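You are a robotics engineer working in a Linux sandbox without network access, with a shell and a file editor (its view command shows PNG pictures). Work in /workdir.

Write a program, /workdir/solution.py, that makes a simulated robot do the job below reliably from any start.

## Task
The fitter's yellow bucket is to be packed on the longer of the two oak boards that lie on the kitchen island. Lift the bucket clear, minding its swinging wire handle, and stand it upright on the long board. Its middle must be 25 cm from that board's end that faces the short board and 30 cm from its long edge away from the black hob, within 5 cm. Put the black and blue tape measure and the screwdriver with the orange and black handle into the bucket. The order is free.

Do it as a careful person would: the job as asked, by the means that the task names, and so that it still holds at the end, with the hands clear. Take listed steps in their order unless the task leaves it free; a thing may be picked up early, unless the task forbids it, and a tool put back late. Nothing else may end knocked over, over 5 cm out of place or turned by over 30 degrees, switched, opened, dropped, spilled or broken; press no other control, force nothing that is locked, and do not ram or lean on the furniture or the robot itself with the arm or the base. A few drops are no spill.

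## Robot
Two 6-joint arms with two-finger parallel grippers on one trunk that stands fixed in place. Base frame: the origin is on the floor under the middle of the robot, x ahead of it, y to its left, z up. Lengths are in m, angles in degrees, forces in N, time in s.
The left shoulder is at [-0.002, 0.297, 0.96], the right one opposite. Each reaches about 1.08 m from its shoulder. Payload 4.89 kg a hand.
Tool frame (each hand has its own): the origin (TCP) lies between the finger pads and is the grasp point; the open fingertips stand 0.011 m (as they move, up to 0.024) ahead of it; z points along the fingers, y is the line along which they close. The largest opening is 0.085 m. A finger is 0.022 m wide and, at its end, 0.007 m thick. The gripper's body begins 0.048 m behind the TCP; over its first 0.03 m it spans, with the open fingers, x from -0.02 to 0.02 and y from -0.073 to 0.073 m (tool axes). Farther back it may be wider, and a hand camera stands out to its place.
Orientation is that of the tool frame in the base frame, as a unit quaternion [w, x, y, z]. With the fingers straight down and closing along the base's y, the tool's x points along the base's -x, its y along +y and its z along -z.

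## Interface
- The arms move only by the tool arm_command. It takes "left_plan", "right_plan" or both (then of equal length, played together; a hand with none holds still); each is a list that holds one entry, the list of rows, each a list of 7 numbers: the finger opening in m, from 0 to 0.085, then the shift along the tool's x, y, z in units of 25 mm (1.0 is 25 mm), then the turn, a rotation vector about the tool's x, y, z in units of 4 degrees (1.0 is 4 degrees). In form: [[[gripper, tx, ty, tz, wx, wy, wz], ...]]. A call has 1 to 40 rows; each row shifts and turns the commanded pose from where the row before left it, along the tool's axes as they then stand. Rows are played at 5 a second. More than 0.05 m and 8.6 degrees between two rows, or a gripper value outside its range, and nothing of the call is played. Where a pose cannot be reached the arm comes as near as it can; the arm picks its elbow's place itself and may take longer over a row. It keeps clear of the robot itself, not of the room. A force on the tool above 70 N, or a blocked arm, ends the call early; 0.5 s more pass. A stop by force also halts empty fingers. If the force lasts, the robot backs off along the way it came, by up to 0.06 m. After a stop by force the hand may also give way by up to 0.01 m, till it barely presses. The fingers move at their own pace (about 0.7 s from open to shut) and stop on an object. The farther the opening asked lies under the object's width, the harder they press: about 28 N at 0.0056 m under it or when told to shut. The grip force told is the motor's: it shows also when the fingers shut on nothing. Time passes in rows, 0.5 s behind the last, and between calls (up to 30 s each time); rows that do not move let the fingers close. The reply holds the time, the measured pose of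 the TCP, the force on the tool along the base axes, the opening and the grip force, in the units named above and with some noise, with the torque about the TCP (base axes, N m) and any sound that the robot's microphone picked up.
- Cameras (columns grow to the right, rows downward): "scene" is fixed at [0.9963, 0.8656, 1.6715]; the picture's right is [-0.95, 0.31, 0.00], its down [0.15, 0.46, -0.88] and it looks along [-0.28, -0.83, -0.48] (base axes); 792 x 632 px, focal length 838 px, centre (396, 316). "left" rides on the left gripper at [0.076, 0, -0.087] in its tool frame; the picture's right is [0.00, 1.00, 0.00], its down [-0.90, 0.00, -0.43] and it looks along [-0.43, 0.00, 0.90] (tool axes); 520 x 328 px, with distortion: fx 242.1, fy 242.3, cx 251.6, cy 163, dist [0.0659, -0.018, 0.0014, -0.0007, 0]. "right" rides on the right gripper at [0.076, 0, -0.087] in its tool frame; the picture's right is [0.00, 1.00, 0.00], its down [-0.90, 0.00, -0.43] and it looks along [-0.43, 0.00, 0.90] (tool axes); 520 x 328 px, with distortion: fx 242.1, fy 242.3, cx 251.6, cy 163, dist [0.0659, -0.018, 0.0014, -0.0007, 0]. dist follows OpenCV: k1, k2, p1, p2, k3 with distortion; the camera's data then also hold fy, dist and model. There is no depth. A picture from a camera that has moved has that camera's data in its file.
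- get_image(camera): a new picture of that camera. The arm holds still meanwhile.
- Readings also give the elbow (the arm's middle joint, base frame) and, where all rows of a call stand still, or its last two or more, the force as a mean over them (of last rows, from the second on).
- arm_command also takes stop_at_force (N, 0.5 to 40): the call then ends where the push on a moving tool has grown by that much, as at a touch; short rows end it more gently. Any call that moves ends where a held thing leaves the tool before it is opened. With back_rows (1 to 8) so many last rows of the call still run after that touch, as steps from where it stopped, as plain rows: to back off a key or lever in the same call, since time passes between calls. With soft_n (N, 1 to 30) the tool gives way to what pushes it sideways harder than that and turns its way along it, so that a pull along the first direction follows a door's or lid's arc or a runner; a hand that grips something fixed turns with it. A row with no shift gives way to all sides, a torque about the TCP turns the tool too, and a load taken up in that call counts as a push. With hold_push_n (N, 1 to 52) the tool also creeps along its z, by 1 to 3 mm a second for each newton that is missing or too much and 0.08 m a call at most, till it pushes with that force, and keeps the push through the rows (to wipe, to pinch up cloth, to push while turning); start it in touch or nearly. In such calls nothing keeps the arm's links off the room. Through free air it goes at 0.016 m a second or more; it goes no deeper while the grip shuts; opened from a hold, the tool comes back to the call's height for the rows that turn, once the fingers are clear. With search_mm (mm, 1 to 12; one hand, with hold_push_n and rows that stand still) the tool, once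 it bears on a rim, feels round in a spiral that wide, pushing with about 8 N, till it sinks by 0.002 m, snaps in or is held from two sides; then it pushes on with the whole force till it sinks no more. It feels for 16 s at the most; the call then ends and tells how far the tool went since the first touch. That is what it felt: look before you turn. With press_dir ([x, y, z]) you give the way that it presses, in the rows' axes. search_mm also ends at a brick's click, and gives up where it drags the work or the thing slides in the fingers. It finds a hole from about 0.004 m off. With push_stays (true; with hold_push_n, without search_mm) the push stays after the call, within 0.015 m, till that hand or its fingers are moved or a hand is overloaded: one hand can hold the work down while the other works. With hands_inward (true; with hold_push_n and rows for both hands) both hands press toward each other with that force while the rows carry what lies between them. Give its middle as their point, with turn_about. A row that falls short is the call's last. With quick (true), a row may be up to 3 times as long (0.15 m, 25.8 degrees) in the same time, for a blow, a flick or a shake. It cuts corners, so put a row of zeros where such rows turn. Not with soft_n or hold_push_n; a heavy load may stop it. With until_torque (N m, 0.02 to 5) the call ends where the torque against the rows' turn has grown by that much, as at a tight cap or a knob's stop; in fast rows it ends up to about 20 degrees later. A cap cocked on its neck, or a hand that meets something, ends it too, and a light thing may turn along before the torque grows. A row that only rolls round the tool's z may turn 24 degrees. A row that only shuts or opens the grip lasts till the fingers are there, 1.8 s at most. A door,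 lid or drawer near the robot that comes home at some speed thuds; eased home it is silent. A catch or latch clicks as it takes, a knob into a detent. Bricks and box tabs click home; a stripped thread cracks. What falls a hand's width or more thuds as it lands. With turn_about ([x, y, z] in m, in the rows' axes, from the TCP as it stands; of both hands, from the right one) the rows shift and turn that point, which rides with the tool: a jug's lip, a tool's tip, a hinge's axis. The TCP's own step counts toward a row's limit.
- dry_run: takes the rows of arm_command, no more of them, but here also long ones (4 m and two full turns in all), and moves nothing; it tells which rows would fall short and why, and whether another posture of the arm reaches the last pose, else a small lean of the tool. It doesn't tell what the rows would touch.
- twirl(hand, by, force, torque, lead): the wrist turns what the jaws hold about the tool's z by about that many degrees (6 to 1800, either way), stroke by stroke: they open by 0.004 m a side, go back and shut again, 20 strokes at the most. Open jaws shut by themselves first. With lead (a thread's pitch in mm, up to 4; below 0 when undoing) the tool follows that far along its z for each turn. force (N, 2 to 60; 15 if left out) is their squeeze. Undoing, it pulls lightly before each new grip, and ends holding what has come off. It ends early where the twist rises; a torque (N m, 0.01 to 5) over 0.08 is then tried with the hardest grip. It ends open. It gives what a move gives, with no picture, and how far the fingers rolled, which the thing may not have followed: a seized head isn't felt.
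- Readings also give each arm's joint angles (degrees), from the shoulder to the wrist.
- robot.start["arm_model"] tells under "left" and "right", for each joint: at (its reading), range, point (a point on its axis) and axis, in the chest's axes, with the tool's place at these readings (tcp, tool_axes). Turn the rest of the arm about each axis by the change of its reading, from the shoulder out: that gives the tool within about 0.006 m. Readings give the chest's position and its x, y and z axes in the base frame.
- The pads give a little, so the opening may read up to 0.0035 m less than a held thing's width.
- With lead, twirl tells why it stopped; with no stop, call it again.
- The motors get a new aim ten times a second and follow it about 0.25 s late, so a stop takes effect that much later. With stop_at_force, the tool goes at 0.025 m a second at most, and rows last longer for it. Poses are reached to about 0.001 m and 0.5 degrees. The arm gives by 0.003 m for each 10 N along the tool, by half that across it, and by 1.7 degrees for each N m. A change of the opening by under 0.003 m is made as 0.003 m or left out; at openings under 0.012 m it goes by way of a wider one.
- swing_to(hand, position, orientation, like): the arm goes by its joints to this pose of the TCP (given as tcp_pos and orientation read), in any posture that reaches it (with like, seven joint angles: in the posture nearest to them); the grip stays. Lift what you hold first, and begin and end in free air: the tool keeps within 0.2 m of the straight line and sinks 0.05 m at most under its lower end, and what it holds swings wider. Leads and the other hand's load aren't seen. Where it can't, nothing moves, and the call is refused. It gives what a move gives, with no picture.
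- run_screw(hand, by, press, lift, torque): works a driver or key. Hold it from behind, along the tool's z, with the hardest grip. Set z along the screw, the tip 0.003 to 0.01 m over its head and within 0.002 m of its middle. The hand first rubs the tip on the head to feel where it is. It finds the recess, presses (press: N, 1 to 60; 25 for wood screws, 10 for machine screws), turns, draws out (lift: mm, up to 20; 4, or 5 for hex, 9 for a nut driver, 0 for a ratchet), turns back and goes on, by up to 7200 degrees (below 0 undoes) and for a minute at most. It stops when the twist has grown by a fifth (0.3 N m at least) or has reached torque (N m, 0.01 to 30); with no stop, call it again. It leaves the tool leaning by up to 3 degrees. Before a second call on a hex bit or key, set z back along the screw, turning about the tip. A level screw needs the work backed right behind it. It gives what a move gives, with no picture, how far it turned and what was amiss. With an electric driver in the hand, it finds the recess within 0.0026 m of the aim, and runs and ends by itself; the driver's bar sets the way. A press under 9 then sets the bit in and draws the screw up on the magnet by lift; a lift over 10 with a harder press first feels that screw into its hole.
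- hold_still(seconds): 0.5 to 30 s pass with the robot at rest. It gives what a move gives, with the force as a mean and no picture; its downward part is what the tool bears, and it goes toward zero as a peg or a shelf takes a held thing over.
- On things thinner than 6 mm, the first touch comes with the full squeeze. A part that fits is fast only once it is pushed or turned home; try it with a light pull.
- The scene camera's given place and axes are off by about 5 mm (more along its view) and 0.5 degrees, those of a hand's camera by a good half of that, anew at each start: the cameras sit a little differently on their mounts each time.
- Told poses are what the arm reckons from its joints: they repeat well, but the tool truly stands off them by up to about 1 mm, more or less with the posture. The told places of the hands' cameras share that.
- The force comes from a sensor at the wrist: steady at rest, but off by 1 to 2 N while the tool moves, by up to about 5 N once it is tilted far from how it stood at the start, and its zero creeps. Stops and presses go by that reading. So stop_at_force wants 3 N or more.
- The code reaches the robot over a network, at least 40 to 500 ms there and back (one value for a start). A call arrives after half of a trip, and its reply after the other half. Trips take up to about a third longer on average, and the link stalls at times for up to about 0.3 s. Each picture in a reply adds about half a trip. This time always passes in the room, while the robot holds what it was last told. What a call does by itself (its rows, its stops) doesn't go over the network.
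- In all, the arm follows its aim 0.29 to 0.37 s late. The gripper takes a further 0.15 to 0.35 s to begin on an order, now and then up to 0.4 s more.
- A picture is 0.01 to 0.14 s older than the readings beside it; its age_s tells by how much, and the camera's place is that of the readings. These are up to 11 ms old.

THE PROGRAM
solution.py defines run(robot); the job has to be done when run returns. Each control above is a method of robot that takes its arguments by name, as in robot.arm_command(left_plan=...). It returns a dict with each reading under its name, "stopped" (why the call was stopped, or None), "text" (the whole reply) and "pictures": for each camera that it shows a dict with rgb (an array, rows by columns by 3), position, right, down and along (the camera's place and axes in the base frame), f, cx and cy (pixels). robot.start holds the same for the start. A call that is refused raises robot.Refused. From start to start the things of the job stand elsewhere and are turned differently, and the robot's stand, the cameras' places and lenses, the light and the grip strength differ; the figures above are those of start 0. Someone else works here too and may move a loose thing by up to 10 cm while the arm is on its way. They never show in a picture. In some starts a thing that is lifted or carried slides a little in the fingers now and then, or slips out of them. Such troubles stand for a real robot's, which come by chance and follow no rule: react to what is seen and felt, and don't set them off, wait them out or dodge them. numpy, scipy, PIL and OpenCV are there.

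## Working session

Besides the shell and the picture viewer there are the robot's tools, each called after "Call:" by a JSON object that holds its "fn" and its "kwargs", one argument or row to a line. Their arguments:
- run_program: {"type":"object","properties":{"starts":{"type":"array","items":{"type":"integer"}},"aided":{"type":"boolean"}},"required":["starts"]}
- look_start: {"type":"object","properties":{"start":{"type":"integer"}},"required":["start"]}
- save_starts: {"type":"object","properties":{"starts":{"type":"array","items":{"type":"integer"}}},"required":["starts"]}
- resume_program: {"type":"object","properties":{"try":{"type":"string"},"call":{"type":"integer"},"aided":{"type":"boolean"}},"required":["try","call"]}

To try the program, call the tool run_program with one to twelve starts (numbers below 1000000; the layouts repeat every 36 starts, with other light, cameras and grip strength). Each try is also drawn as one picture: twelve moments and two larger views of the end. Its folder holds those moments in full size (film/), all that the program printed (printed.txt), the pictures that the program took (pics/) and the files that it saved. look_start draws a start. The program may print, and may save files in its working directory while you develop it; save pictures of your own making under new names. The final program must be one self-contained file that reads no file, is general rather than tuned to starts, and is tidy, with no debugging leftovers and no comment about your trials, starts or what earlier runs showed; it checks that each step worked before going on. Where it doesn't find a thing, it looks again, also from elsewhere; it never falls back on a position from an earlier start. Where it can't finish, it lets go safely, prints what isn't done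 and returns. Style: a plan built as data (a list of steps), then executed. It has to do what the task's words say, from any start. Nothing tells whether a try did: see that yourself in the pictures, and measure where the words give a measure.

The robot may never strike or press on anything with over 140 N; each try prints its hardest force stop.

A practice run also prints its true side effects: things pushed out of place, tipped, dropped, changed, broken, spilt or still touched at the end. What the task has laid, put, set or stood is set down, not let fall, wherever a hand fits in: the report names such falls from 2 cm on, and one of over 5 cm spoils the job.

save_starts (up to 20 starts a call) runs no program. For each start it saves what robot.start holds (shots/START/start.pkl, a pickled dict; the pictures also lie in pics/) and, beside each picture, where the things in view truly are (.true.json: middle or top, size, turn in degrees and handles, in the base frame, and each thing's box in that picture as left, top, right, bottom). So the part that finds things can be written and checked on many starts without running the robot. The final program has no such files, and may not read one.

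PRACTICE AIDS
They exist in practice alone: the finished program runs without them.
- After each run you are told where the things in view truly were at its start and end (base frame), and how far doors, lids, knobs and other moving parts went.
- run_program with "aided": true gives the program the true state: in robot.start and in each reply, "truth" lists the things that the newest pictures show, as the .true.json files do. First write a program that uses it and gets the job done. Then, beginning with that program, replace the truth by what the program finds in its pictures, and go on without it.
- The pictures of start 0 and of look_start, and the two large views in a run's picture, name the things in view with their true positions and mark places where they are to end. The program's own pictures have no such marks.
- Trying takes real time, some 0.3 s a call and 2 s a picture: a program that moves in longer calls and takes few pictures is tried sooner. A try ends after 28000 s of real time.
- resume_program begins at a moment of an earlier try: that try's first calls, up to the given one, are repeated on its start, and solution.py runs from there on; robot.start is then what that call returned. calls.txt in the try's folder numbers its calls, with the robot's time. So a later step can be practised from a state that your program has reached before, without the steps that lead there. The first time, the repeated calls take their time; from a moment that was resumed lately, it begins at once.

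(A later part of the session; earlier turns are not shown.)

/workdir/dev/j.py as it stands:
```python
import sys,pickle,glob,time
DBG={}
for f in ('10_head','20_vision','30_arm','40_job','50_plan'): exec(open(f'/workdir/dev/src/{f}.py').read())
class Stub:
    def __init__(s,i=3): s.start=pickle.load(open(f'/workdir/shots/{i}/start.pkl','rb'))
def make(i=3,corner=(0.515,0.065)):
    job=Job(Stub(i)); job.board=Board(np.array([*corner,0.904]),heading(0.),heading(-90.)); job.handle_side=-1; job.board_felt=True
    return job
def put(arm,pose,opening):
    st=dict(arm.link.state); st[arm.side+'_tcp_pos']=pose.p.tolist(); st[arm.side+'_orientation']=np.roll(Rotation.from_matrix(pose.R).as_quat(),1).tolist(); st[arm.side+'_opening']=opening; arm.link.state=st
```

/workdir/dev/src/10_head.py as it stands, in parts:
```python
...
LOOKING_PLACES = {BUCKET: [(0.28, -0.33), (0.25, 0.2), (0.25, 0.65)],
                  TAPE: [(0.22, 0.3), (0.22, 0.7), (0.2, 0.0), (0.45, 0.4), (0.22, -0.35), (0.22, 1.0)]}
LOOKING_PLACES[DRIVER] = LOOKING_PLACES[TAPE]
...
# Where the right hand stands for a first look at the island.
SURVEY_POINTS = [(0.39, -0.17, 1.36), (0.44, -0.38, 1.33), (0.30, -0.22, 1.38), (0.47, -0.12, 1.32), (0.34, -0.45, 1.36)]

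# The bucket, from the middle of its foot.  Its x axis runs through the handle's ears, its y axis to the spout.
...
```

```bash
cd /workdir; sed -n 1,330p dev/src/40_job.py
```

```text
# ---------------------------------------------------------------- what is known of the worktop

def bucket_gap(bucket, centres, radii):
    """How far balls are from the bucket's wall and from its handle."""
    r, z = flat_distance(centres, bucket.p) - FOOT_RADIUS, centres[..., 2] - bucket.p[2]
    run = np.array([WALL_RADIUS - FOOT_RADIUS, BUCKET_HEIGHT - 0.005])
    t = np.clip((r * run[0] + z * run[1]) / (run @ run), 0, 1)
    wall = np.hypot(r - t * run[0], z - t * run[1]) - 0.005
    wire = np.hypot(r + FOOT_RADIUS - WIRE_RADIUS, z - WIRE_HEIGHT + 0.003) - 0.011
    return np.minimum(wall, wire) - radii


def balls_gap(balls, centres, radii):
    return (np.linalg.norm(centres[..., None, :] - balls[:, :3], axis=-1) - balls[:, 3]).min(-1) - radii


class Job:
    """The two arms, and where the things were last seen."""

    def __init__(self, robot):
        link = Link(robot)
        self.left, self.right = Arm(link, "left"), Arm(link, "right")
        self.board = None
        self.overviews = []
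        self.board_felt = False
        self.bucket = None
        self.handle_side = None   # 1 if the wire rests on the spout's side, -1 if opposite it
        self.tools = {}           # the poses of the tools outside the bucket
        self.packed = {}          # the poses of those inside it, in the bucket's frame
        self.blocked = []         # where the hand was halted on its way into the bucket, in that frame too

    @property
    def floor(self):
        return self.board.corner[2]

    def other(self, arm):
        return self.right if arm is self.left else self.left

    def nearer_arm(self, point):
        return self.left if point[1] > 0.08 else self.right

    def clearance(self, arm, q, opening, ignore=None, load=None):
        """For each set of joint angles, how near the arm and a load come to the bucket and the tools."""
        centres, radii = arm.model.balls(q, opening, load)
        gaps = [np.ones(centres.shape[:2])]
        if self.bucket:
            gaps.append(bucket_gap(self.bucket, centres, radii))
        for name, pose in self.tools.items():
            if name not in (ignore, arm.holding):
                gaps.append(balls_gap(placed_balls(name, pose), centres, radii))
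        return np.min(gaps, axis=(0, 2))

    def headroom(self, arm, q, opening, load=None):
        """For each set of joint angles, how high the arm and a load stay above the boards."""
        centres, radii = arm.model.balls(q, opening, load)
        return (centres[..., 2] - radii).min(1) - (self.floor if self.board else 0.0)

    def clear_way(self, arm, stops, stride):
        """The poses of the way through the stops, or None if it comes nearer to anything than it need."""
        route = arm.route(stops, stride)
        if route is None:
            return None
        gaps = np.minimum(self.clearance(arm, route[1], arm.opening, load=arm.load),
                          self.headroom(arm, route[1], arm.opening, arm.load))
        return route[0] if gaps.min() > min(0.025, gaps[0] - 0.002, gaps[-1] - 0.002) else None

    def free_route(self, arm, goal, stride=0.04):
        """The simplest way to the goal that keeps clear of everything, or None."""
        here = arm.pose
        options = [[goal]]
        for rise in (0.0, 0.025, 0.06, 0.12, 0.2, 0.27):
            top = max(here.p[2], goal.p[2]) + rise
            ends = [arm.within_reach(end.raised(top - end.p[2])) for end in (here, goal) if top > end.p[2]]
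            options.append(ends + [goal])
        for radius, height in ((0.68, 1.24), (0.6, 1.27), (0.45, 1.32)):
            high = [Pose(np.r_[arm.model.points[0][:2], height] + radius * heading(arm.bearing_to(end.p)), end.R)
                    for end in (here, goal)]
            options += [[high[0], goal], [high[1], goal], high + [goal], [here.raised(0.1)] + high + [goal]]
        return next(filter(None, (self.clear_way(arm, stops, stride) for stops in options)), None)

    def travel(self, arm, goal, stride=0.04):
        poses = self.free_route(arm, goal, stride)
        if poses is None:
            raise Setback(f"the {arm.side} hand has no free way")
        if not arm.follow(poses):
            check_hold(arm)
            raise Setback(f"the {arm.side} hand was halted on its way")

    def view(self, arm, target, distance, slant, swing=0.0):
        """A picture of the target from that far, the line of sight slanted away from the arm; or None."""
        self.park(self.other(arm))
        yaw = arm.bearing_to(target) + swing
        poses = []
        for extra, farther in product(range(0, 40, 5), (0.0, 0.06)):
            R = hand_axes(yaw, slant + extra - 16.0)
            sight = turn(yaw, 90.0 - slant - extra)[:, 0]
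            poses.append(Pose(target - (distance + farther) * sight - R @ CAMERA_PLACE, R))
        q, reached = arm.model.solve(poses)
        usable = reached & (self.clearance(arm, q, OPEN) > 0.03)
        for pose in [pose for pose, ok in zip(poses, usable) if ok][:4]:
            if self.free_route(arm, pose):
                self.travel(arm, pose)
                if not arm.holding:
                    arm.set_grip(OPEN)
                return arm.picture()
        return None

    def park(self, arm):
        outward = 10.0 if arm is self.left else -25.0
        place = np.r_[arm.model.points[0][:2], 1.35] + 0.38 * heading(outward)
        if np.linalg.norm(arm.pose.p - place) > 0.02:
            self.travel(arm, Pose(place, hand_axes(outward)))

    def loading_place(self):
        """The spot on the long board, well in the right hand's reach, that the left hand still gets to."""
        feet = [self.board.at(*place) for place in LOADING_PLACES]
        pinches = [pinch_pose(foot, self.left.bearing_to(foot) + 210.0).raised(0.07) for foot in feet]
        return next((foot for foot, ok in zip(feet, self.left.reaches(pinches)) if ok), feet[-1])


def check_hold(arm):
    if arm.holding and not arm.still_holds:
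        raise Slip(f"the {arm.holding} has slipped out of the {arm.side} hand")


# ---------------------------------------------------------------- looking and feeling

def locate_board(job):
    """Find the long board in pairs of pictures from the right hand."""
    job.park(job.left)
    pictures = []
    for point in SURVEY_POINTS:
        job.travel(job.right, Pose(np.array(point), hand_axes(0.0)))
        job.right.set_grip(OPEN)
        pictures = pictures[-1:] + [job.right.picture()]
        height = worktop_height(*pictures) if len(pictures) == 2 else None
        job.board = find_board(pictures, height) if height else None
        if job.board:
            job.overviews = pictures
            return
    raise Setback("the boards are not to be seen")


def feel_board(job):
    """Touch the long board lightly at a bare spot to learn its exact height."""
    arm, seen = job.right, job.board
    for spot in barest_first(seen, job.overviews, TOUCH_PLACES)[:3]:
        pose = Pose(spot + fingertip(OPEN) * UP, hand_axes(arm.bearing_to(spot)))
        if not (arm.reaches([pose])[0] and job.free_route(arm, pose.raised(HOVER))):
            continue
        job.travel(arm, pose.raised(HOVER))
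        touched = not (arm.move(pose.raised(0.02), stride=0.008, touch=4)
                       and arm.move(pose.raised(-0.03), stride=0.003, touch=4))
        rise = arm.pose.p[2] - pose.p[2]
        arm.draw_back(HOVER)
        felt = find_board(job.overviews, job.floor + rise) if touched and abs(rise) < 0.028 else None
        if felt:
            job.board, job.board_felt = felt, True
            return
    raise Setback("the board is not at the height at which it was seen")


def spot_bucket(job, picture):
    """Update the bucket's pose from a picture that shows its mouth; False if it shows none.

    Sightings that agree are averaged, since the camera's error turns with the hand.
    """
    axes = job.bucket.R if job.bucket else np.eye(3)
    fit = fit_bucket(picture, job.bucket) if job.bucket else Fit(None, 0.0, 0.0)
    if fit.support < 0.72 or fit.seen < 0.12:
        fit = fit_bucket(picture, Pose(search_bucket(picture, job.floor), axes))
        if fit.support < 0.72 or fit.seen < 0.3:
            return False
    yaw = spout_yaw(picture, fit.pose.p)
    if yaw is not None:
        fit = fit_bucket(picture, Pose(fit.pose.p, turn(yaw)))
        wire = {side: wire_shows(picture, fit.pose, side) for side in (-1, 1)}
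        if abs(wire[1] - wire[-1]) > 0.12:
            job.handle_side = max(wire, key=wire.get)
    unmoved = job.bucket and flat_distance(job.bucket.p, fit.pose.p) < 2 * SIGHT_SLACK
    job.bucket = Pose((job.bucket.p + fit.pose.p) / 2, fit.pose.R) if unmoved else fit.pose
    return True


def locate_bucket(job, arm=None):
    """Look for the bucket where it was, then along the boards, till its place and its handle's side are known."""
    for place in ([None] if job.bucket else []) + LOOKING_PLACES[BUCKET]:
        target = job.bucket.p if place is None else job.board.at(*place)
        for swing in (0.0, -30.0, 30.0):
            picture = job.view(arm or job.nearer_arm(target), target + 0.2 * UP, 0.42, 35.0, swing)
            if picture and spot_bucket(job, picture):
                target = job.bucket.p
                if job.handle_side:
                    return
    raise Setback("no upright bucket with its handle is to be seen")


def spot_tool(job, name, picture):
    """Update a tool's pose from a picture that shows it on the boards; False if it does not."""
    def on_boards(point):
        return -0.04 < job.board.measure(point)[0] < BOARD_DEPTH and flat_distance(point, job.bucket.p) > FOOT_RADIUS

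    picture.free &= ~inside_of(picture, job.bucket)
    pose = find_tool(picture, name, job.floor, on_boards, job.tools.get(name))
    if pose:
        job.tools[name] = pose
        job.packed.pop(name, None)
    return pose is not None


def look_into_bucket(job, names):
    """Look for these tools on the bucket's floor; returns those that are seen there."""
    seen = []
    for swing in (0.0, -35.0, 35.0):
        picture = job.view(job.nearer_arm(job.bucket.p), job.bucket.p, 0.43, 9.0, swing)
        if not picture or not spot_bucket(job, picture):
            locate_bucket(job)
            continue
        picture.free &= inside_of(picture, job.bucket)
        for name in sorted(set(names) - set(seen)):
            room = 0.045 if name == DRIVER else FOOT_RADIUS
            guess = job.bucket.then(job.packed[name]) if name in job.packed else None
            pose = find_tool(picture, name, job.floor + 0.008, lambda p: flat_distance(p, job.bucket.p) < room, guess)
            if not pose and name == TAPE and DRIVER in job.packed:
                picture.hide_balls(placed_balls(DRIVER, job.bucket.then(job.packed[DRIVER])))
                pose = find_dark_lump(picture, job.floor) if picture.free.any() else None
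            if pose:
                job.packed[name] = job.bucket.inverse().then(pose)
                job.tools.pop(name, None)
                seen.append(name)
        if len(seen) == len(names):
            break
    return seen


def locate_tool(job, name):
    """Look for a tool where it was, in the bucket and along the boards; forget its place if it is nowhere."""
    def looks(targets, swings):
        return any(picture and spot_tool(job, name, picture) for picture in (
            job.view(job.nearer_arm(target), target, 0.42, 15.0, swing) for swing, target in product(swings, targets)))

    last = [job.tools[name].p] if name in job.tools else []
    places = [job.board.at(*place) for place in LOOKING_PLACES[name]]
    if not (looks(last, (0.0,)) or looks(places[:1], (0.0,)) or look_into_bucket(job, [name])
            or looks(last, (-45.0, 45.0)) or looks(places[1:], (0.0,)) or looks(places, (-45.0,))):
        job.tools.pop(name, None)


def locate_tools(job):
    """Find both tools, from the first pictures if they show them."""
    overviews, job.overviews = job.overviews, []
    for name in (TAPE, DRIVER):
        if not (name in job.packed and look_into_bucket(job, [name])
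                or any(spot_tool(job, name, picture) for picture in overviews)):
            locate_tool(job, name)


# ---------------------------------------------------------------- handling the tools

def grasp_poses(name, tool, board_height):
    """Ways to take a tool: how ill each suits, the hand's pose and the tool's width between the fingers.

    The hold that reaches deepest into the bucket has the fingers leaning a little towards the camera and,
    for the screwdriver, the camera over the shaft.  A toppled tape measure is taken with the fingers slanted
    towards its base, so that a quarter turn stands it up.
    """
    if name == DRIVER:
        spot, lean, roll_cost = tool.place([DRIVER_GRIP, 0, 0]), -10, 0.6
        holds = [(tool.yaw + 180, 0, 0.031, 0.004), (tool.yaw, 12, 0.031, 0.004)]
    elif toppled(tool):
        spot, lean, roll_cost = tool.p, 35, 3.0
        holds = [(bearing(-tool.R[:, 2]) + off, abs(off) / 6, TAPE_SIZE[0], 0.004) for off in (-90, 0, 90, 180)]
    else:
        spot, lean, roll_cost = tool.p, -15, 3.0
        holds = [(tool.yaw + off, 0, TAPE_SIZE[1], 0.035) for off in (0, 180)]
        holds += [(tool.yaw + off, 100, TAPE_SIZE[0], 0.012) for off in (-90, 90)]
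    found = []
    for (yaw, cost, width, tip_height), pitch, roll in product(holds, range(-30, 61, 5), range(-30, 31, 5)):
        R = turn(yaw, 0, roll) @ hand_axes(0.0, pitch)
        corner = 0.011 * abs(R[2, 0]) + (width / 2 + 0.007) * abs(R[2, 1])
        depth = (spot[2] - board_height - tip_height - corner) / -R[2, 2]
        if depth > (0.003 if tip_height < 0.02 else -0.012):
            pose = Pose(spot + (depth - fingertip(width)) * R[:, 2], R)
            found.append((cost + abs(pitch - lean) + roll_cost * abs(roll), pose, width))
    return zip(*found)


def choose_grasp(job, name):
    """The best grasp that the right hand gets to without touching anything else, and the tool's width in it."""
    arm = job.right
    costs, poses, widths = grasp_poses(name, job.tools[name], job.floor)
    now, hovers = arm.pose.R, [pose.backed(HOVER) for pose in poses]
    usable, room = np.ones(len(poses), bool), np.full(len(poses), 0.027)
    for stage in (poses, hovers, [pose.raised(0.06) for pose in poses]):
        q, reached = arm.model.solve(stage)
        usable &= reached & (np.abs(q[:, 5]) < np.radians(158)) & (job.headroom(arm, q, OPEN) > -0.002)
        room = np.minimum(room, job.clearance(arm, q, OPEN, ignore=name))
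    for height in (0.05, 0.1):
        q, reached = arm.model.solve([pose.raised(height) for pose in hovers])
        room = np.where(reached, np.minimum(room, job.clearance(arm, q, OPEN, ignore=name)), room)
    costs = costs + np.array([angle_between(now, pose.R) / 20 for pose in poses]) - 1000 * room
    best = [i for i in np.argsort(costs) if usable[i] and room[i] > 0.006][:6]
    return next(((poses[i], widths[i]) for i in best if job.free_route(arm, hovers[i])), (None, None))


def same_place(name, before, after):
    period = 360.0 if name == DRIVER else 180.0
    turned = abs((after.yaw - before.yaw + period / 2) % period - period / 2)
    return flat_distance(before.p, after.p) < 0.012 and (turned < 10 or toppled(before) and toppled(after))


def squared(name, in_hand):
    """A tool's pose in the hand once the fingers have lined it up between them."""
    across = in_hand.R[1]
    across = across * ([0, 1, 1] if name == DRIVER else np.abs(across) == np.abs(across).max())
    axis = np.cross(in_hand.R @ across / np.linalg.norm(across), [0, 1, 0])
    return Pose(in_hand.p * [1, 0, 1], Rotation.from_rotvec(axis).as_matrix() @ in_hand.R)


def pick_up(job, name):
    """Take a tool with the right hand and lift it a little, looking at each stage whether it has been moved."""
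    arm = job.right
    for _ in range(7):
        if name not in job.tools:
            raise Setback(f"the {name} no longer lies on the boards")
        grasp, width = choose_grasp(job, name)
        if grasp is None:
            raise Setback(f"the {name} lies where the hand cannot take it")
        job.park(job.left)
```

```bash
cd /workdir; sed -n 331,620p dev/src/40_job.py
```

```text
        job.travel(arm, grasp.backed(HOVER))
        arm.set_grip(OPEN)
        if not spot_tool(job, name, arm.picture()):
            locate_tool(job, name)
            continue
        grasp, width = choose_grasp(job, name)
        if (grasp is None or np.linalg.norm(grasp.backed(HOVER).p - arm.pose.p) > 0.025
                or angle_between(grasp.R, arm.pose.R) > 15):
            continue
        aimed = job.tools[name]
        arrived = arm.move(grasp.backed(0.07), grasp, stride=0.01, touch=5)
        if arrived and spot_tool(job, name, arm.picture()) and same_place(name, aimed, job.tools[name]):
            arm.set_grip(0.0)
            if abs(arm.opening - width) < 0.3 * width:
                arm.holding, arm.held_width = name, arm.opening
                arm.in_hand = squared(name, arm.pose.inverse().then(job.tools[name]))
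                lifted = arm.move(arm.pose.raised(0.05), stride=0.015)
                check_hold(arm)
                if not lifted:
                    raise Setback(f"the {name} did not come up with the hand")
                return
            arm.set_grip(OPEN)
        arm.draw_back(np.linalg.norm(grasp.backed(HOVER).p - arm.pose.p))
    raise Setback(f"the {name} could not be taken")


def place_aside(job, name):
    """Where to lay the held tool: out of the bucket's way and ready for packing, or else back where it lay."""
    arm = job.right
    best_yaw = 55.0 if name == DRIVER else 0.0
    others = [pose.p for other, pose in job.tools.items() if other != name]
    spots = sorted((job.board.at(*place) for place in ASIDE[name]),
                   key=lambda spot: -min([0.17] + [flat_distance(spot, other) for other in others]))
    for (height, roll), spot, off in product(LIES[name], spots, sorted(range(-160, 181, 20), key=abs)):
        laid = Pose(spot + height * UP, turn(arm.bearing_to(spot) + best_yaw + off, 0.0, roll))
        down = laid.then(arm.in_hand.inverse())
        q, reached = arm.model.solve([down, down.backed(0.07)])
        if (reached.all() and job.headroom(arm, q, OPEN).min() > -0.002 and job.clearance(arm, q, OPEN).min() > 0.05
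                and job.free_route(arm, down.raised(0.05), 0.03)):
            return laid
    return job.tools[name]


def lay_down(job, name):
    """Lower the held tool until it touches the board, and open the hand."""
    arm, laid = job.right, place_aside(job, name)
    down = laid.then(arm.in_hand.inverse())
    job.travel(arm, down.raised(0.05), 0.03)
    check_hold(arm)
    arm.lower(down.raised(-0.003))
    check_hold(arm)
    job.tools[name] = laid
    arm.let_go(OPEN)
    arm.draw_back(HOVER)


def lay_aside(job, name):
    pick_up(job, name)
    lay_down(job, name)
    if not spot_tool(job, name, job.right.picture()):
        locate_tool(job, name)


def resting_poses(job, name, held):
    """Poses in which the held tool touches the bucket's floor.

    With each comes how far the tool's middle would still sink, and its distance from the other tool seen from above.
    """
    if name == DRIVER:
        roll = np.degrees(np.arctan2(held.R[2, 1], held.R[2, 2]))
        choices = product([0], [0], range(0, 360, 10), (9, 12, 15, 18), roll + np.arange(-24, 25, 6))
    else:
        choices = product(range(0, 360, 12), (0.04, 0.046, 0.052), range(0, 360, 12), (-7, 0, 7), [0])
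    choices, balls = np.array(list(choices), float), BALLS[name]
    axes, radii = Rotation.from_euler("ZYX", choices[:, 2:], degrees=True).as_matrix(), balls[:, 3]
    offsets = np.einsum("nij,bj->nbi", axes, balls[:, :3])
    heights = (radii - offsets[..., 2]).max(1)
    middles = job.bucket.p + choices[:, 1:2] * heading(choices[:, 0]) + (BUCKET_FLOOR + heights[:, None]) * UP
    centres, room = middles[:, None] + offsets, np.full(len(choices), 0.02)
    others = {other: job.bucket.then(there) for other, there in job.packed.items()}
    if name == TAPE:
        others.setdefault(DRIVER, Pose(job.bucket.p, turn(job.right.bearing_to(job.bucket.p) + 45.0)))
    for other, there in others.items():
        footprint = placed_balls(other, there) * [1, 1, 0, 1]
        room = np.minimum(room, balls_gap(footprint, centres * [1, 1, 0], radii).min(1))
    usable = (room > 0.005) & ((bucket_gap(job.bucket, centres, radii).min(1) > 0.007) | (name == DRIVER))
    rest = 0.02 if name == DRIVER else heights.min()
    return [(Pose(middles[i], axes[i]), heights[i] - rest, room[i]) for i in np.flatnonzero(usable)]


def releases(job, arm, name):
    """Poses of the hand for letting go in the bucket, the best first.

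    The wrist comes down nearly to the rim, so room for the arm is weighed against room for the tool
    and against how far the tool has to sink.  Places where the hand was halted before come last.
    """
    resting = resting_poses(job, name, arm.pose.then(arm.in_hand))
    options = [(pose.then(arm.in_hand.inverse()), sink, room) for pose, sink, room in resting]
    options = list(compress(options, arm.reaches([option[0] for option in options]))) if options else []
    if not options:
        return []
    hands, *measures = zip(*[(hand.raised(short), sink + short, room, short)
                             for (hand, sink, room), short in product(options, np.arange(0.0, 0.022, 0.003))])
    sink, room, short = np.array(measures)
    q, reached = arm.model.solve(hands)
    gaps = job.clearance(arm, q, arm.opening + RELEASE)
    costs = short + 0.5 * sink + 3 * np.maximum(0.0, sink - 0.016) - 3 * np.minimum(gaps, 0.017) - 1.5 * room
    for spot in job.blocked:
        costs += 0.05 * (flat_distance([hand.p for hand in hands], job.bucket.place(spot)) < 0.025)
    DBG['r']=[(costs[i],gaps[i],sink[i],short[i],room[i]) for i in np.argsort(costs) if reached[i] and gaps[i] > 0.009 and sink[i] < 0.025]
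    return [hands[i] for i in np.argsort(costs) if reached[i] and gaps[i] > 0.009 and sink[i] < 0.025]


def way_into_bucket(job, arm, name):
    """Three poses that take the held tool from above the rim to the bucket's floor."""
    rim = job.bucket.p[2] + BUCKET_HEIGHT
    for bottom in releases(job, arm, name)[:25]:
        inside = bottom.raised(rim - 0.06 - bottom.p[2])
        lean = Rotation.from_rotvec(np.cross(bottom.R[:, 2], -UP))
        for upright in (0.4, 0.8, 1.2, 1.6):
            above = Pose(bottom.p, (lean ** upright).as_matrix() @ bottom.R)
            above = above.raised(rim + RIM_ROOM[name] - underside(name, above.then(arm.in_hand)))
            route = arm.route([inside, bottom], 0.02, start=above) if arm.reaches([above.raised(0.02)])[0] else None
            if route and job.clearance(arm, route[1], arm.opening + RELEASE).min() > 0.007:
                DBG['w']=upright
                return above, inside, bottom
    raise Setback(f"the hand finds no way into the bucket with the {name}")


def carry_beside_bucket(job, arm, axes):
    """Bring the held tool low to the bucket's side, ready turned, so that it is high up for a short way only."""
    here = arm.pose
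    for distance in (0.28, 0.32, 0.36, 0.42):
        spot = job.bucket.p + distance * job.board.along + 0.02 * job.board.across
        yaw = yaw_between(here.R, axes) + arm.bearing_to(spot) - arm.bearing_to(job.bucket.p)
        beside = Pose(np.r_[spot[:2], here.p[2]], turn(yaw) @ here.R)
        q, reached = arm.model.solve([beside, arm.within_reach(beside.raised(0.15))])
        if (reached.all() and job.clearance(arm, q, arm.opening, load=arm.load).min() > 0.03
                and job.clear_way(arm, [beside], 0.03)):
            job.travel(arm, beside, 0.03)
            return


def lower_into_bucket(job, name):
    """One try at setting the held tool on the bucket's floor; the hand ends above the rim."""
    arm, aimed = job.right, job.bucket
    way = way_into_bucket(job, arm, name)
    if arm.pose.p[2] < job.floor + BUCKET_HEIGHT:
        carry_beside_bucket(job, arm, way[0].R)
    job.travel(arm, way[0], 0.03)
    check_hold(arm)
    if not spot_bucket(job, arm.picture()):
        locate_bucket(job, arm)
    if flat_distance(job.bucket.p, aimed.p) > SIGHT_SLACK or np.linalg.norm(arm.pose.p - way[0].p) > 0.01:
        return
    above, (inside, bottom) = arm.pose, (Pose(pose.p + job.bucket.p - aimed.p, pose.R) for pose in way[1:])
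    if arm.move(inside, stride=0.008, touch=5):
        arm.lower(bottom)
    tool = arm.pose.then(arm.in_hand)
    if arm.still_holds and underside(name, tool) < job.floor + BUCKET_FLOOR + 0.026:
        job.packed[name] = job.bucket.inverse().then(tool)
        del job.tools[name]
        arm.let_go(arm.opening + RELEASE)
    elif arm.still_holds:
        job.blocked.append(job.bucket.inverse().place(bottom.p))
    arm.move(*([inside] if arm.pose.p[2] < inside.p[2] else []), above, stride=0.02)
    check_hold(arm)


def pack(job, name):
    """Take a tool, set it down on the bucket's floor and see that it lies there."""
    pick_up(job, name)
    if toppled(job.tools[name]):
        raise Setback(f"the {name} has to be stood up first")
    for _ in range(4):
        lower_into_bucket(job, name)
        if not job.right.holding:
            break
    else:
        raise Setback(f"the {name} did not get down into the bucket")
    if not look_into_bucket(job, [name]):
        raise Setback(f"the {name} is not to be seen in the bucket")


# ---------------------------------------------------------------- handling the bucket

def pinch_pose(foot, direction):
    """The hand astride the bucket's wall, on the side of it that faces `direction`."""
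    tcp = foot + PINCH_RADIUS * heading(direction) + (BUCKET_HEIGHT - PINCH_DEPTH) * UP
    return Pose(tcp, turn(direction, PINCH_LEAN) @ hand_axes(-90.0))


def choose_carry(job, place):
    """Pinches at the bucket and at the place, and the arm for them; they keep off the handle, ears and spout."""
    best = None
    for arm in (job.left, job.right):
        facing = [arm.bearing_to(foot) + 180.0 for foot in (job.bucket.p, place)]
        options = []
        for sector, swing in product((140, 150, 130, 120, 160, 40, 30, 50, 60, 20), range(-60, 61, 10)):
            start = job.bucket.yaw - job.handle_side * sector
            cost = abs(wrap(start - facing[0])) / 3 + min(abs(sector - 140), abs(sector - 40))
            if arm is job.left:
                cost += abs(wrap(start + swing - facing[1] - 30.0))
            else:
                cost += abs(wrap(start + swing - facing[1])) / 3 + abs(swing) / 2
            options.append((cost, pinch_pose(job.bucket.p, start), pinch_pose(place, start + swing)))
        usable = np.all([arm.reaches([option[end].raised(LIFT_HEIGHT) for option in options]) for end in (1, 2)], 0)
        for option, ok in zip(options, usable):
            if ok and (best is None or option[0] < best[0]):
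                best = (*option, arm)
    if best is None:
        raise Setback("neither hand reaches both the bucket and its place")
    return best[1:]


def over_pinch(arm, pinch):
    """The pose from which the fingers go down astride the wall, leaning more where the reach asks it."""
    poses = [Pose(pinch.backed(PINCH_HOVER).p, pinch.R @ turn(0, 0, lean)) for lean in (0, 6, 12, 18)]
    return poses[int(np.argmax(arm.reaches(poses)))]


def take_bucket(job, place):
    """Pinch the bucket's wall, deep enough that it hangs level; returns the arm and its poses here and there."""
    for _ in range(5):
        pinch, end, arm = choose_carry(job, place)
        job.park(job.other(arm))
        job.travel(arm, over_pinch(arm, pinch))
        arm.set_grip(OPEN)
        aimed = job.bucket
        if spot_bucket(job, arm.picture()) and flat_distance(aimed.p, job.bucket.p) < SIGHT_SLACK:
            job.bucket = Pose(job.bucket.p, aimed.R)
            pinch = Pose(pinch.p + job.bucket.p - aimed.p, pinch.R)
            arm.set_grip(PINCH_OPENING)
            if (arm.move(pinch.backed(0.04), pinch, stride=0.008, touch=6)
                    and mean_of_seen(mouth_contrast(arm.picture(), job.bucket.p, 180)) > 0.055):
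                arm.set_grip(0.0)
                if 0.004 < arm.opening < 0.021:
                    arm.holding = BUCKET
                    return arm, pinch, end
                arm.set_grip(PINCH_OPENING)
            arm.move(over_pinch(arm, pinch), stride=0.015)
        locate_bucket(job, arm)
    raise Setback("the bucket could not be taken")


def set_bucket_down(job, arm):
    """Lower the bucket where it hangs until it stands flat, and draw the fingers off it."""
    direction = bearing(arm.pose.R[:, 1] * np.sign(arm.pose.R[:, 1] @ (arm.pose.p - job.bucket.p)))
    job.bucket = Pose(np.r_[arm.pose.p[:2], job.floor] - PINCH_RADIUS * heading(direction), job.bucket.R)
    pinch = pinch_pose(job.bucket.p, direction)
    height = np.inf
    while arm.still_holds and pinch.p[2] + 0.004 < arm.pose.p[2] < height - 0.002:
        height = arm.pose.p[2]
        arm.move(pinch.raised(-0.002), stride=0.004, touch=10)
    arm.let_go(PINCH_OPENING)
    arm.move(over_pinch(arm, pinch), stride=0.015)


def carry_bucket(job, place):
    """Lift the bucket clear, carry it low over the boards and stand it at the place."""
    if tools_in_the_way(job, place):
        raise Setback("a tool lies in the bucket's way")
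    arm, pinch, end = take_bucket(job, place)
    hanging = pinch.inverse().then(job.bucket)
    lifted = arm.move(pinch.raised(LIFT_HEIGHT), stride=0.01)
    check_hold(arm)
    if not lifted or arm.force()[2] > -2.0:
        raise Setback("the bucket did not come up with the hand")
    carried = arm.move(end.raised(CARRY_HEIGHT), stride=0.022)
    hung = arm.pose.then(hanging)
    job.bucket = Pose(np.r_[hung.p[:2], job.floor], turn(hung.yaw))
    check_hold(arm)
    if not carried:
        raise Setback("the bucket was halted on its way")
    set_bucket_down(job, arm)
    locate_bucket(job)
    if flat_distance(job.bucket.p, place) > GOAL_SLACK:
        raise Setback("the bucket does not stand where it was to")


def tools_in_the_way(job, place):
    """Whether a tool lies on or by the bucket's way to the place."""
    ahead = job.bucket.p + 0.04 * heading(bearing(place - job.bucket.p))
    return any(distance_to_way(ball[:3], ahead, place) - ball[3] < FOOT_RADIUS + 0.015
               for name, pose in job.tools.items() for ball in placed_balls(name, pose))
```

```bash
cd /workdir; export OMP_NUM_THREADS=1 OPENBLAS_NUM_THREADS=1; cat dev/build.sh; cat dev/x_drop.py; sed -n 1,200p dev/fuzz.py
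```

```text
#!/bin/bash
# build.sh dev | final
cd /workdir; S="dev/src/10_head.py dev/src/20_vision.py dev/src/30_arm.py dev/src/40_job.py dev/src/50_plan.py"
if [ "$1" = final ]; then cat $S | grep -v "DBG\[" > solution.py; else cat $S dev/aid.py $2 > solution.py; fi
python3 -m py_compile solution.py && wc -l solution.py

# ---- development only: forced drops, to practise the recoveries
SC={0:[(TAPE,0.185)],1:[(DRIVER,0.21)],3:[(TAPE,0.06)],4:[(DRIVER,0.08)],5:[(BUCKET,0.5),(BUCKET,None),(BUCKET,0.4)],8:[(TAPE,0.14)],9:[(DRIVER,0.16),(TAPE,0.17)]}
KEYS={0: [0.3311, -0.2024, 1.3604, 0.3708, 0.1147, 1.3599], 1: [0.359, -0.1469, 1.3904, 0.3347, 0.1961, 1.3604], 3: [0.3639, -0.1346, 1.3939, 0.3356, 0.1953, 1.4077], 4: [0.3625, -0.1403, 1.3595, 0.3624, 0.1381, 1.4], 5: [0.3524, -0.1627, 1.36, 0.3583, 0.1496, 1.3598], 8: [0.3337, -0.198, 1.3876, 0.3726, 0.11, 1.3599], 9: [0.3631, -0.1359, 1.3594, 0.3511, 0.1648, 1.3596]}
TODO=[]; JOB=[]
_run=run
def run(robot):
    k=min(KEYS,key=lambda i:np.linalg.norm(np.r_[robot.start['right_tcp_pos'],robot.start['left_tcp_pos']]-KEYS[i])); TODO.extend(SC[k]); log('SCENARIO',k,TODO)
    _run(robot)
_ji=Job.__init__
def _i(self,robot): _ji(self,robot); JOB.append(self)
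Job.__init__=_i
_f2=Arm.follow
def _g(self,poses,touch=None):
    if TODO and self.holding==TODO[0][0] and touch is None:
        name,d=TODO[0]; job=JOB[0]; cut=None
        if name==BUCKET:
            if flat_distance(poses[0].p,poses[-1].p)>0.05:
                if d is None: TODO.pop(0)
                else: cut=int(d*len(poses))
        else:
            near=[i for i,p in enumerate(poses) if p.p[2]>1.15 and flat_distance(p.then(self.in_hand).p,job.bucket.p)<d]
            if near: cut=near[0]
        if cut is not None:
            TODO.pop(0); _f2(self,poses[:cut+1]); self.set_grip(0.07 if name!=BUCKET else 0.05); log('FORCED DROP',name,self.pose.p.round(3)); self.set_grip(0.0); return False
    return _f2(self,poses,touch)
Arm.follow=_g
"""Kinematic stand-in for the robot, to find dead ends of the planner: fuzz.py first last [p_slip] [-v]"""
exec(open('/workdir/dev/j.py').read())
import builtins
V='-v' in sys.argv; sys.argv=[a for a in sys.argv if a!='-v']
PS=float(sys.argv[3]) if len(sys.argv)>3 else 0.5
class Lost(Exception): pass
class Refused(Exception): pass
Stub.Refused=Refused
class W: pass
def note(*a):
    W.log.append(' '.join(map(str,a)))
    if V: builtins.print(*a)
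def print(*a): note('!!',*a)
def uv(p): return tuple(np.round(W.board.measure(p),2).tolist())
def settle(name,p,h,yaw):
    r=W.rng; d=abs(r.normal())*(0.02+0.12*h) if r.random()>(0.3 if name==TAPE and h>0.2 else 0) else r.uniform(0.12,0.29)
    a=r.normal(-10,30) if d>0.08 else r.uniform(-180,180)
    q=p+d*heading(a); lie=name==TAPE and r.random()<0.1+h
    yaw=yaw+r.normal(0,10+200*h); ht,roll=LIES[name][int(lie)]
    if flat_distance(p,W.bucket.p)<0.125 and h>0.2:
        W.inside[name]=W.bucket.inverse().then(Pose(W.bucket.p+0.03*UP+(name==TAPE)*0.05*heading(a),turn(yaw))); W.tools.pop(name); note('fell inside'); W.fell=True; return
    pose=Pose(np.r_[q[:2],0.904+ht],turn(yaw,0,roll)); W.tools[name]=push_out(name,pose)
    u,v=W.board.measure(W.tools[name].p); note('landed',name,uv(W.tools[name].p),round(yaw),'lying'*int(lie))
    if u<0 or u>0.67 or v>1.06 or v<0: raise Lost('fell off the board')
def push_out(name,pose):
    for _ in range(60):
        b=placed_balls(name,pose)
        if bucket_gap(W.bucket,b[:,:3],b[:,3]).min()<0.002: pose=Pose(pose.p+0.005*heading(bearing(pose.p-W.bucket.p)),pose.R); continue
        o=[t for k,t in W.tools.items() if k!=name and balls_gap(placed_balls(k,t),b[:,:3],b[:,3]).min()<0.004]
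        if not o: break
        pose=Pose(pose.p+0.005*heading(bearing(pose.p-o[0].p)),pose.R)
    return pose
def play(self,side,rows,**o):
    arm=getattr(W.job,side); pose=arm.pose; op=arm.opening; W.calls+=1; poses=[]; stop=None
    if W.calls>3000: raise Lost('endless')
    g=rows[0][0]
    if len(rows)==2 and not any(rows[0][1:]) and not any(rows[1][1:]):
        op=g
        if g>0.02 and W.held and W.held[0]==side:
            _,name,rel=W.held; t=pose.then(rel); W.held=None
            if name==BUCKET: W.bucket=Pose(np.r_[t.p[:2],0.904],turn(t.yaw)); note('bucket stands',uv(t.p))
            elif flat_distance(t.p,W.bucket.p)<0.1: W.inside[name]=W.bucket.inverse().then(t); W.tools.pop(name); note('packed',name)
            else:
                lie=name==TAPE and toppled(t); ht,roll=LIES[name][int(lie)]
                W.tools[name]=Pose(np.r_[t.p[:2],0.904+ht],turn(t.yaw,0,roll) if not lie else t.R); note('laid',name,uv(t.p),'lying'*int(lie))
        if g==0:
            if abs(flat_distance(pose.p,W.bucket.p)-0.13)<0.03 and pose.p[2]>1.1: W.held=(side,BUCKET,pose.inverse().then(W.bucket)); op=0.009
            for k,t in W.tools.items():
                if np.linalg.norm(pose.p-t.place([DRIVER_GRIP*(k==DRIVER),0,0]))<0.04:
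                    W.held=(side,k,squared(k,pose.inverse().then(t))); op=0.032 if k==DRIVER or abs(t.R[:,1]@pose.R[:,1])>0.7 else 0.07
                    W.slip=W.rng.integers(5,40) if W.rng.random()<W.ps else 10**9
    else:
        for r in rows:
            if np.linalg.norm(r[1:4])*0.025>0.05 or np.linalg.norm(r[4:])*4>8.6: raise Lost('row too long')
            pose=pose.then(Pose(np.array(r[1:4])*0.025,Rotation.from_rotvec(np.array(r[4:])*4,degrees=True).as_matrix())); poses.append(pose)
            if W.held and W.held[0]==side and W.held[1]!=BUCKET and not o:
                W.slip-=1; t=pose.then(W.held[2])
                if W.slip<=0 and flat_distance(t.p,W.bucket.p)>0.125:
                    name=W.held[1]; W.held=None; op=0.0; stop='left'; settle(name,t.p,t.p[2]-0.93,t.yaw); W.slips+=1; break
        q,ok=arm.model.solve(poses); c,r=arm.model.balls(q[ok],op) if ok.any() else (None,None)
        if c is not None and not (W.held and W.held[1]==BUCKET) and not W.pinch:
            gap=bucket_gap(W.bucket,c,r).min()
            if gap<-0.004 and not W.blind: note('TOUCH bucket',round(gap,3)); W.touch=min(W.touch,gap)
        if W.held and W.held[1]==BUCKET:
            for p in poses:
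                b=p.then(W.held[2])
                for k,t in W.tools.items():
                    bl=placed_balls(k,t)
                    if bucket_gap(b,bl[:,:3],bl[:,3]).min()<0 and bl[:,2].max()+0.015>b.p[2]: W.hit=True
    put(arm,pose,op); self.state['stopped']=stop; self.state[side+'_contact_force']=[0,0,-5.0]
    return stop
Link.play=play; Link.pause=lambda s:None
class Pic:
    def __init__(s,arm):
        T=arm.pose; s.cam=T.then(Pose(CAMERA_PLACE,np.array([[0,1,0],[-.9,0,-.43],[-.43,0,.9]]).T)); s.free=True; W.pics+=1; W.blind=False
        if W.moves and W.rng.random()<0.12:
            W.moves-=1; k=W.rng.choice([BUCKET]+list(W.tools)); d=W.rng.uniform(0.06,0.1)*heading(W.rng.uniform(0,360))
            if not (W.held and W.held[1]==k):
                if k==BUCKET:
                    n=Pose(W.bucket.p+d,W.bucket.R); u,v=W.board.measure(n.p); q,_=arm.model.solve([T]); c,r=arm.model.balls(q,arm.opening)
                    if u>0.1 and bucket_gap(n,c,r).min()>0 and all(bucket_gap(n,placed_balls(a,t)[:,:3],0.02).min()>0 for a,t in W.tools.items()): W.bucket=n; note('moved bucket',uv(n.p))
                else:
                    n=push_out(k,Pose(W.tools[k].p+d,W.tools[k].R)); u,v=W.board.measure(n.p)
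                    if u>0.03 and v>0.03: W.tools[k]=n; note('moved',k,uv(n.p))
    def sees(s,p,inside=False):
        x,y,z=(p-s.cam.p)@s.cam.R
        if z<0.03 or abs(x/z)>0.95 or not -0.62<y/z<0.45 or z>0.9: return False
        line=p+np.linspace(0.02,1,40)[:,None]*(s.cam.p-p)
        return inside is None or bucket_gap(W.bucket,line,0.0).min()>0.004
Arm.picture=lambda s:Pic(s)
def noisy(pose,sd): return Pose(pose.p+np.r_[W.rng.normal(0,sd,2),0],turn(W.rng.normal(0,2))@pose.R)
def spot_bucket(job,pic):
    if not (pic.sees(W.bucket.p+0.265*UP,None) or sum(pic.sees(p,None) for p in W.bucket.place(ring(0.137,0.265,12)))>=3): return False
    n=noisy(W.bucket,0.003); job.handle_side=-1
    job.bucket=Pose((job.bucket.p+n.p)/2,n.R) if job.bucket and flat_distance(job.bucket.p,n.p)<0.018 else n; return True
def spot_tool(job,name,pic):
    if name not in W.tools or not pic.sees(W.tools[name].place([DRIVER_GRIP*(name==DRIVER),0,0])): return False
    job.tools[name]=noisy(W.tools[name],0.002); job.packed.pop(name,None); return True
def look_into_bucket(job,names):
    pic=job.view(job.nearer_arm(job.bucket.p),job.bucket.p,0.43,9.0,0.0)
    if not pic or not spot_bucket(job,pic): locate_bucket(job)
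    seen=[n for n in names if n in W.inside]
    for n in seen: job.packed[n]=W.inside[n]; job.tools.pop(n,None)
    return seen
def mouth_contrast(pic,foot,n): return np.array([0.2*(flat_distance(foot,W.bucket.p)<0.02)])
def locate_board(job):
    job.park(job.left); job.board=W.board; job.overviews=[]
def feel_board(job): job.board_felt=True
_ji=Job.__init__
def ji(s,r): _ji(s,r); W.job=s
Job.__init__=ji
_cb=carry_bucket
def carry_bucket(job,place):
    W.pinch=True; W.carries+=1
    try: _cb(job,place)
    finally: W.pinch=False
_ex=execute
def execute(job,plan): return _ex(job,[Step(s.words,lambda j,*a,s=s:(V and note('==',s.words),s.action(j,*a)),s.arguments) for s in plan])
def trial(seed):
    r=W.rng=np.random.default_rng(seed); W.log=[]; W.calls=W.pics=W.slips=W.carries=0; W.held=None; W.inside={}; W.touch=0; W.hit=W.fell=W.pinch=W.blind=False; W.moves=int(r.integers(0,3)>0); W.ps=PS
    W.board=Board(np.array([r.choice([0.515,0.565]),r.choice([-0.035,0.015,0.065]),0.904]),heading(0.),heading(-90.))
    W.bucket=Pose(W.board.at(0.285,-0.275),turn(0)); W.tools={}
    W.tools[TAPE]=Pose(W.board.at(r.uniform(0.04,0.37),r.uniform(0.03,0.33))+0.0335*UP,turn(r.uniform(0,360)))
    W.tools[DRIVER]=push_out(DRIVER,Pose(W.board.at(r.uniform(0.06,0.3),r.uniform(0.07,0.5))+0.015*UP,turn(r.uniform(0,360))))
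    note('start',W.board.corner,*[(k,uv(t.p),round(t.yaw)) for k,t in W.tools.items()])
    t=time.time(); res='ok'
    try:
        run(Stub(int(r.integers(0,18))))
        if len(W.inside)<2 or flat_distance(W.bucket.p,W.board.at(*GOAL))>0.04: res='FAIL'
    except Lost as e: res='LOST '+str(e)
    odd=sorted({l.split(': ')[-1] for l in W.log if l.startswith('!! Could') and 'slipped' not in l})
    builtins.print(seed,res,'slips',W.slips,'carries',W.carries,'calls',W.calls,f'{time.time()-t:.0f}s','touch %.3f'%W.touch if W.touch else '','HIT'*W.hit,'fell-in'*W.fell,odd or '',flush=True)
for seed in range(int(sys.argv[1]),int(sys.argv[2])): trial(seed)
```

```bash
cd /workdir; export OMP_NUM_THREADS=1 OPENBLAS_NUM_THREADS=1; grep -c ' ok ' /tmp/f0.txt /tmp/f1.txt; grep -h HIT /tmp/f0.txt /tmp/f1.txt | head; timeout 300 python3 dev/fuzz.py 119 120 0.45 -v 2>&1 | cut -c1-200 | head -70
```

```text
/tmp/f0.txt:119
/tmp/f1.txt:119
119 FAIL slips 6 carries 2 calls 340 27s  HIT  ['the job is not yet as asked.']
start [0.565 0.015 0.904] ('tape measure', (0.31, 0.07), -88) ('screwdriver', (0.07, 0.31), 6)
== free the hands
== find the boards
== feel the board's height
== find the bucket
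== find the tools
moved bucket (0.35, -0.27)
== set the tape measure aside
landed tape measure (0.18, 0.52) -87 
!! Could not set the tape measure aside: the tape measure has slipped out of the right hand.
== free the hands
== find the bucket
== find the tools
== lift the bucket to the long board's near corner
bucket stands (0.15, 0.22)
== put the tape measure into the bucket
landed tape measure (0.18, 0.52) -78 
!! Could not put the tape measure into the bucket: the tape measure has slipped out of the right hand.
== free the hands
== find the bucket
== find the tools
== put the tape measure into the bucket
landed tape measure (0.16, 0.47) 39 lying
!! Could not put the tape measure into the bucket: the tape measure has slipped out of the right hand.
== free the hands
== find the bucket
== find the tools
== set the tape measure aside
laid tape measure (0.16, 0.73) 
== put the tape measure into the bucket
packed tape measure
== lift the bucket to its place
bucket stands (0.3, 0.25)
== look the job over
!! Could not look the job over: the job is not yet as asked.
== free the hands
== find the bucket
== find the tools
== look the job over
!! Could not look the job over: the job is not yet as asked.
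== free the hands
== find the bucket
== find the tools
== look the job over
!! Could not look the job over: the job is not yet as asked.
== free the hands
== find the bucket
== find the tools
== look the job over
!! Could not look the job over: the job is not yet as asked.
== free the hands
== find the bucket
== find the tools
== look the job over
!! Could not look the job over: the job is not yet as asked.
== free the hands
== find the bucket
== find the tools
== look the job over
!! Could not look the job over: the job is not yet as asked.
== free the hands
== find the bucket
== find the tools
== look the job over
!! Could not look the job over: the job is not yet as asked.
== free the hands
== draw the hands back
!! Not done: the screwdriver is not in the bucket.
119 FAIL slips 3 carries 2 calls 275 24s  HIT  ['the job is not yet as asked.']
```

```bash
cd /workdir; export OMP_NUM_THREADS=1 OPENBLAS_NUM_THREADS=1; cp -r dev/src dev/src_v4; python3 - <<'EOF'
def sub(f,a,b):
    s=open(f).read(); assert s.count(a)==1,(a,s.count(a)); open(f,'w').write(s.replace(a,b))
sub('dev/src/10_head.py',"TAPE: [(0.22, 0.3), (0.22, 0.7), (0.2, 0.0), (0.45, 0.4), (0.22, -0.35), (0.22, 1.0)]}","TAPE: [(0.18, 0.3), (0.16, 0.7), (0.16, 0.0), (0.45, 0.4), (0.18, -0.35), (0.18, 1.0)]}")
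sub('dev/src/10_head.py',"SURVEY_POINTS = [(0.39, -0.17, 1.36), (0.44, -0.38, 1.33), (0.30, -0.22, 1.38), (0.47, -0.12, 1.32), (0.34, -0.45, 1.36)]","SURVEY_POINTS = [(0.39, -0.17, 1.36), (0.44, -0.38, 1.33), (0.30, -0.22, 1.38),\n                 (0.47, -0.12, 1.32), (0.34, -0.45, 1.36)]")
EOF
cat dev/j.py | head -30; timeout 300 python3 dev/fuzz.py 119 120; dev/build.sh dev dev/x_drop.py
```

```text
import sys,pickle,glob,time
DBG={}
for f in ('10_head','20_vision','30_arm','40_job','50_plan'): exec(open(f'/workdir/dev/src/{f}.py').read())
class Stub:
    def __init__(s,i=3): s.start=pickle.load(open(f'/workdir/shots/{i}/start.pkl','rb'))
def make(i=3,corner=(0.515,0.065)):
    job=Job(Stub(i)); job.board=Board(np.array([*corner,0.904]),heading(0.),heading(-90.)); job.handle_side=-1; job.board_felt=True
    return job
def put(arm,pose,opening):
    st=dict(arm.link.state); st[arm.side+'_tcp_pos']=pose.p.tolist(); st[arm.side+'_orientation']=np.roll(Rotation.from_matrix(pose.R).as_quat(),1).tolist(); st[arm.side+'_opening']=opening; arm.link.state=st
119 ok slips 10 carries 2 calls 203 27s    ['the hand finds no way into the bucket with the tape measure.', 'the tape measure has to be stood up first.']
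1559 solution.py
```

Call:
{"fn": "run_program", "kwargs": {
  "starts": [0,4,8,9],
  "aided": true
}}

```text
start 0: the program ran to its end; ended at 548 s after 184 calls; force stops 0; side effects: none; picture: runs/022_start0/film.png
truly, at the start (base frame, m): bucket middle [0.8, 0.24, 1.036], turned 0.0 degrees; long oak board top [0.85, -0.566, 0.904], turned -90.0 degrees; tape measure middle [0.757, -0.282, 0.937], turned -43.0 degrees; cross screwdriver middle [0.621, -0.429, 0.919], turned 171.0 degrees
truly, at the end (base frame, m): bucket middle [0.813, -0.284, 1.036], turned 16.0 degrees; long oak board top [0.85, -0.566, 0.904], turned -90.0 degrees; cross screwdriver middle [0.812, -0.285, 0.932], turned 22.0 degrees
truly, parts that move: right island door turns from 0 (shut) to 100 (open) degrees: 0 at the start, 0 to 0 on the way, 0 at the end; bucket handle turns from 93 (shut) to -93 (open) degrees: 93 at the start, 93 to 93 on the way, 93 at the end
Could not put the tape measure into the bucket: the tape measure has slipped out of the right hand.
Could not lift the bucket to the long board's near corner: the left hand cannot reach that far.
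The packed bucket stands at its place.

start 4: the program ran to its end; ended at 323 s after 112 calls; force stops 0; side effects: bench screwdriver was dropped, not set down; cross screwdriver was let fall 30 cm into its place; picture: runs/022_start4/film.png
truly, at the start (base frame, m): bucket middle [0.85, 0.29, 1.036], turned 0.0 degrees; long oak board top [0.9, -0.516, 0.904], turned -90.0 degrees; tape measure middle [0.615, -0.035, 0.937], turned -127.0 degrees; cross screwdriver middle [0.721, -0.382, 0.919], turned 132.0 degrees
truly, at the end (base frame, m): bucket middle [0.865, -0.236, 1.036], turned 21.0 degrees; long oak board top [0.9, -0.516, 0.904], turned -90.0 degrees
truly, parts that move: bucket handle turns from 93 (shut) to -93 (open) degrees: 93 at the start, 93 to 93 on the way, 93 at the end; middle island door turns from 0 (shut) to 100 (open) degrees: 0 at the start, 0 to 0 on the way, 0 at the end
Could not put the screwdriver into the bucket: the screwdriver has slipped out of the right hand.
The packed bucket stands at its place.

start 8: the program ran to its end; ended at 306 s after 113 calls; force stops 0; side effects: bench tape measure was dropped, not set down; tape measure was let fall 29 cm into its place; picture: runs/022_start8/film.png
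truly, at the start (base frame, m): bucket middle [0.8, 0.24, 1.036], turned 0.0 degrees; long oak board top [0.85, -0.566, 0.904], turned -90.0 degrees; tape measure middle [0.705, -0.146, 0.937], turned 52.0 degrees; cross screwdriver middle [0.655, -0.363, 0.919], turned -57.0 degrees
truly, at the end (base frame, m): bucket middle [0.818, -0.287, 1.036], turned 21.0 degrees; long oak board top [0.85, -0.566, 0.904], turned -90.0 degrees
truly, parts that move: right island door turns from 0 (shut) to 100 (open) degrees: 0 at the start, 0 to 0 on the way, 0 at the end; bucket handle turns from 93 (shut) to -93 (open) degrees: 93 at the start, 93 to 93 on the way, 93 at the end
Could not put the tape measure into the bucket: the tape measure has slipped out of the right hand.
The packed bucket stands at its place.

start 9: the program ran to its end; ended at 427 s after 146 calls; force stops 0; side effects: none; picture: runs/022_start9/film.png
truly, at the start (base frame, m): bucket middle [0.8, 0.29, 1.036], turned 0.0 degrees; long oak board top [0.85, -0.516, 0.904], turned -90.0 degrees; tape measure middle [0.695, -0.278, 0.937], turned 108.0 degrees; cross screwdriver middle [0.577, -0.22, 0.919], turned -109.0 degrees
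truly, at the end (base frame, m): bucket middle [0.812, -0.237, 1.036], turned 12.0 degrees; long oak board top [0.85, -0.516, 0.904], turned -90.0 degrees
truly, parts that move: right island door turns from 0 (shut) to 100 (open) degrees: 0 at the start, 0 to 0 on the way, 0 at the end; bucket handle turns from 93 (shut) to -93 (open) degrees: 93 at the start, 93 to 93 on the way, 93 at the end; middle island door turns from 0 (shut) to 100 (open) degrees: 0 at the start, 0 to 0 on the way, 0 at the end
Could not put the screwdriver into the bucket: the screwdriver has slipped out of the right hand.
Could not put the tape measure into the bucket: the tape measure has slipped out of the right hand.
The packed bucket stands at its place.
```

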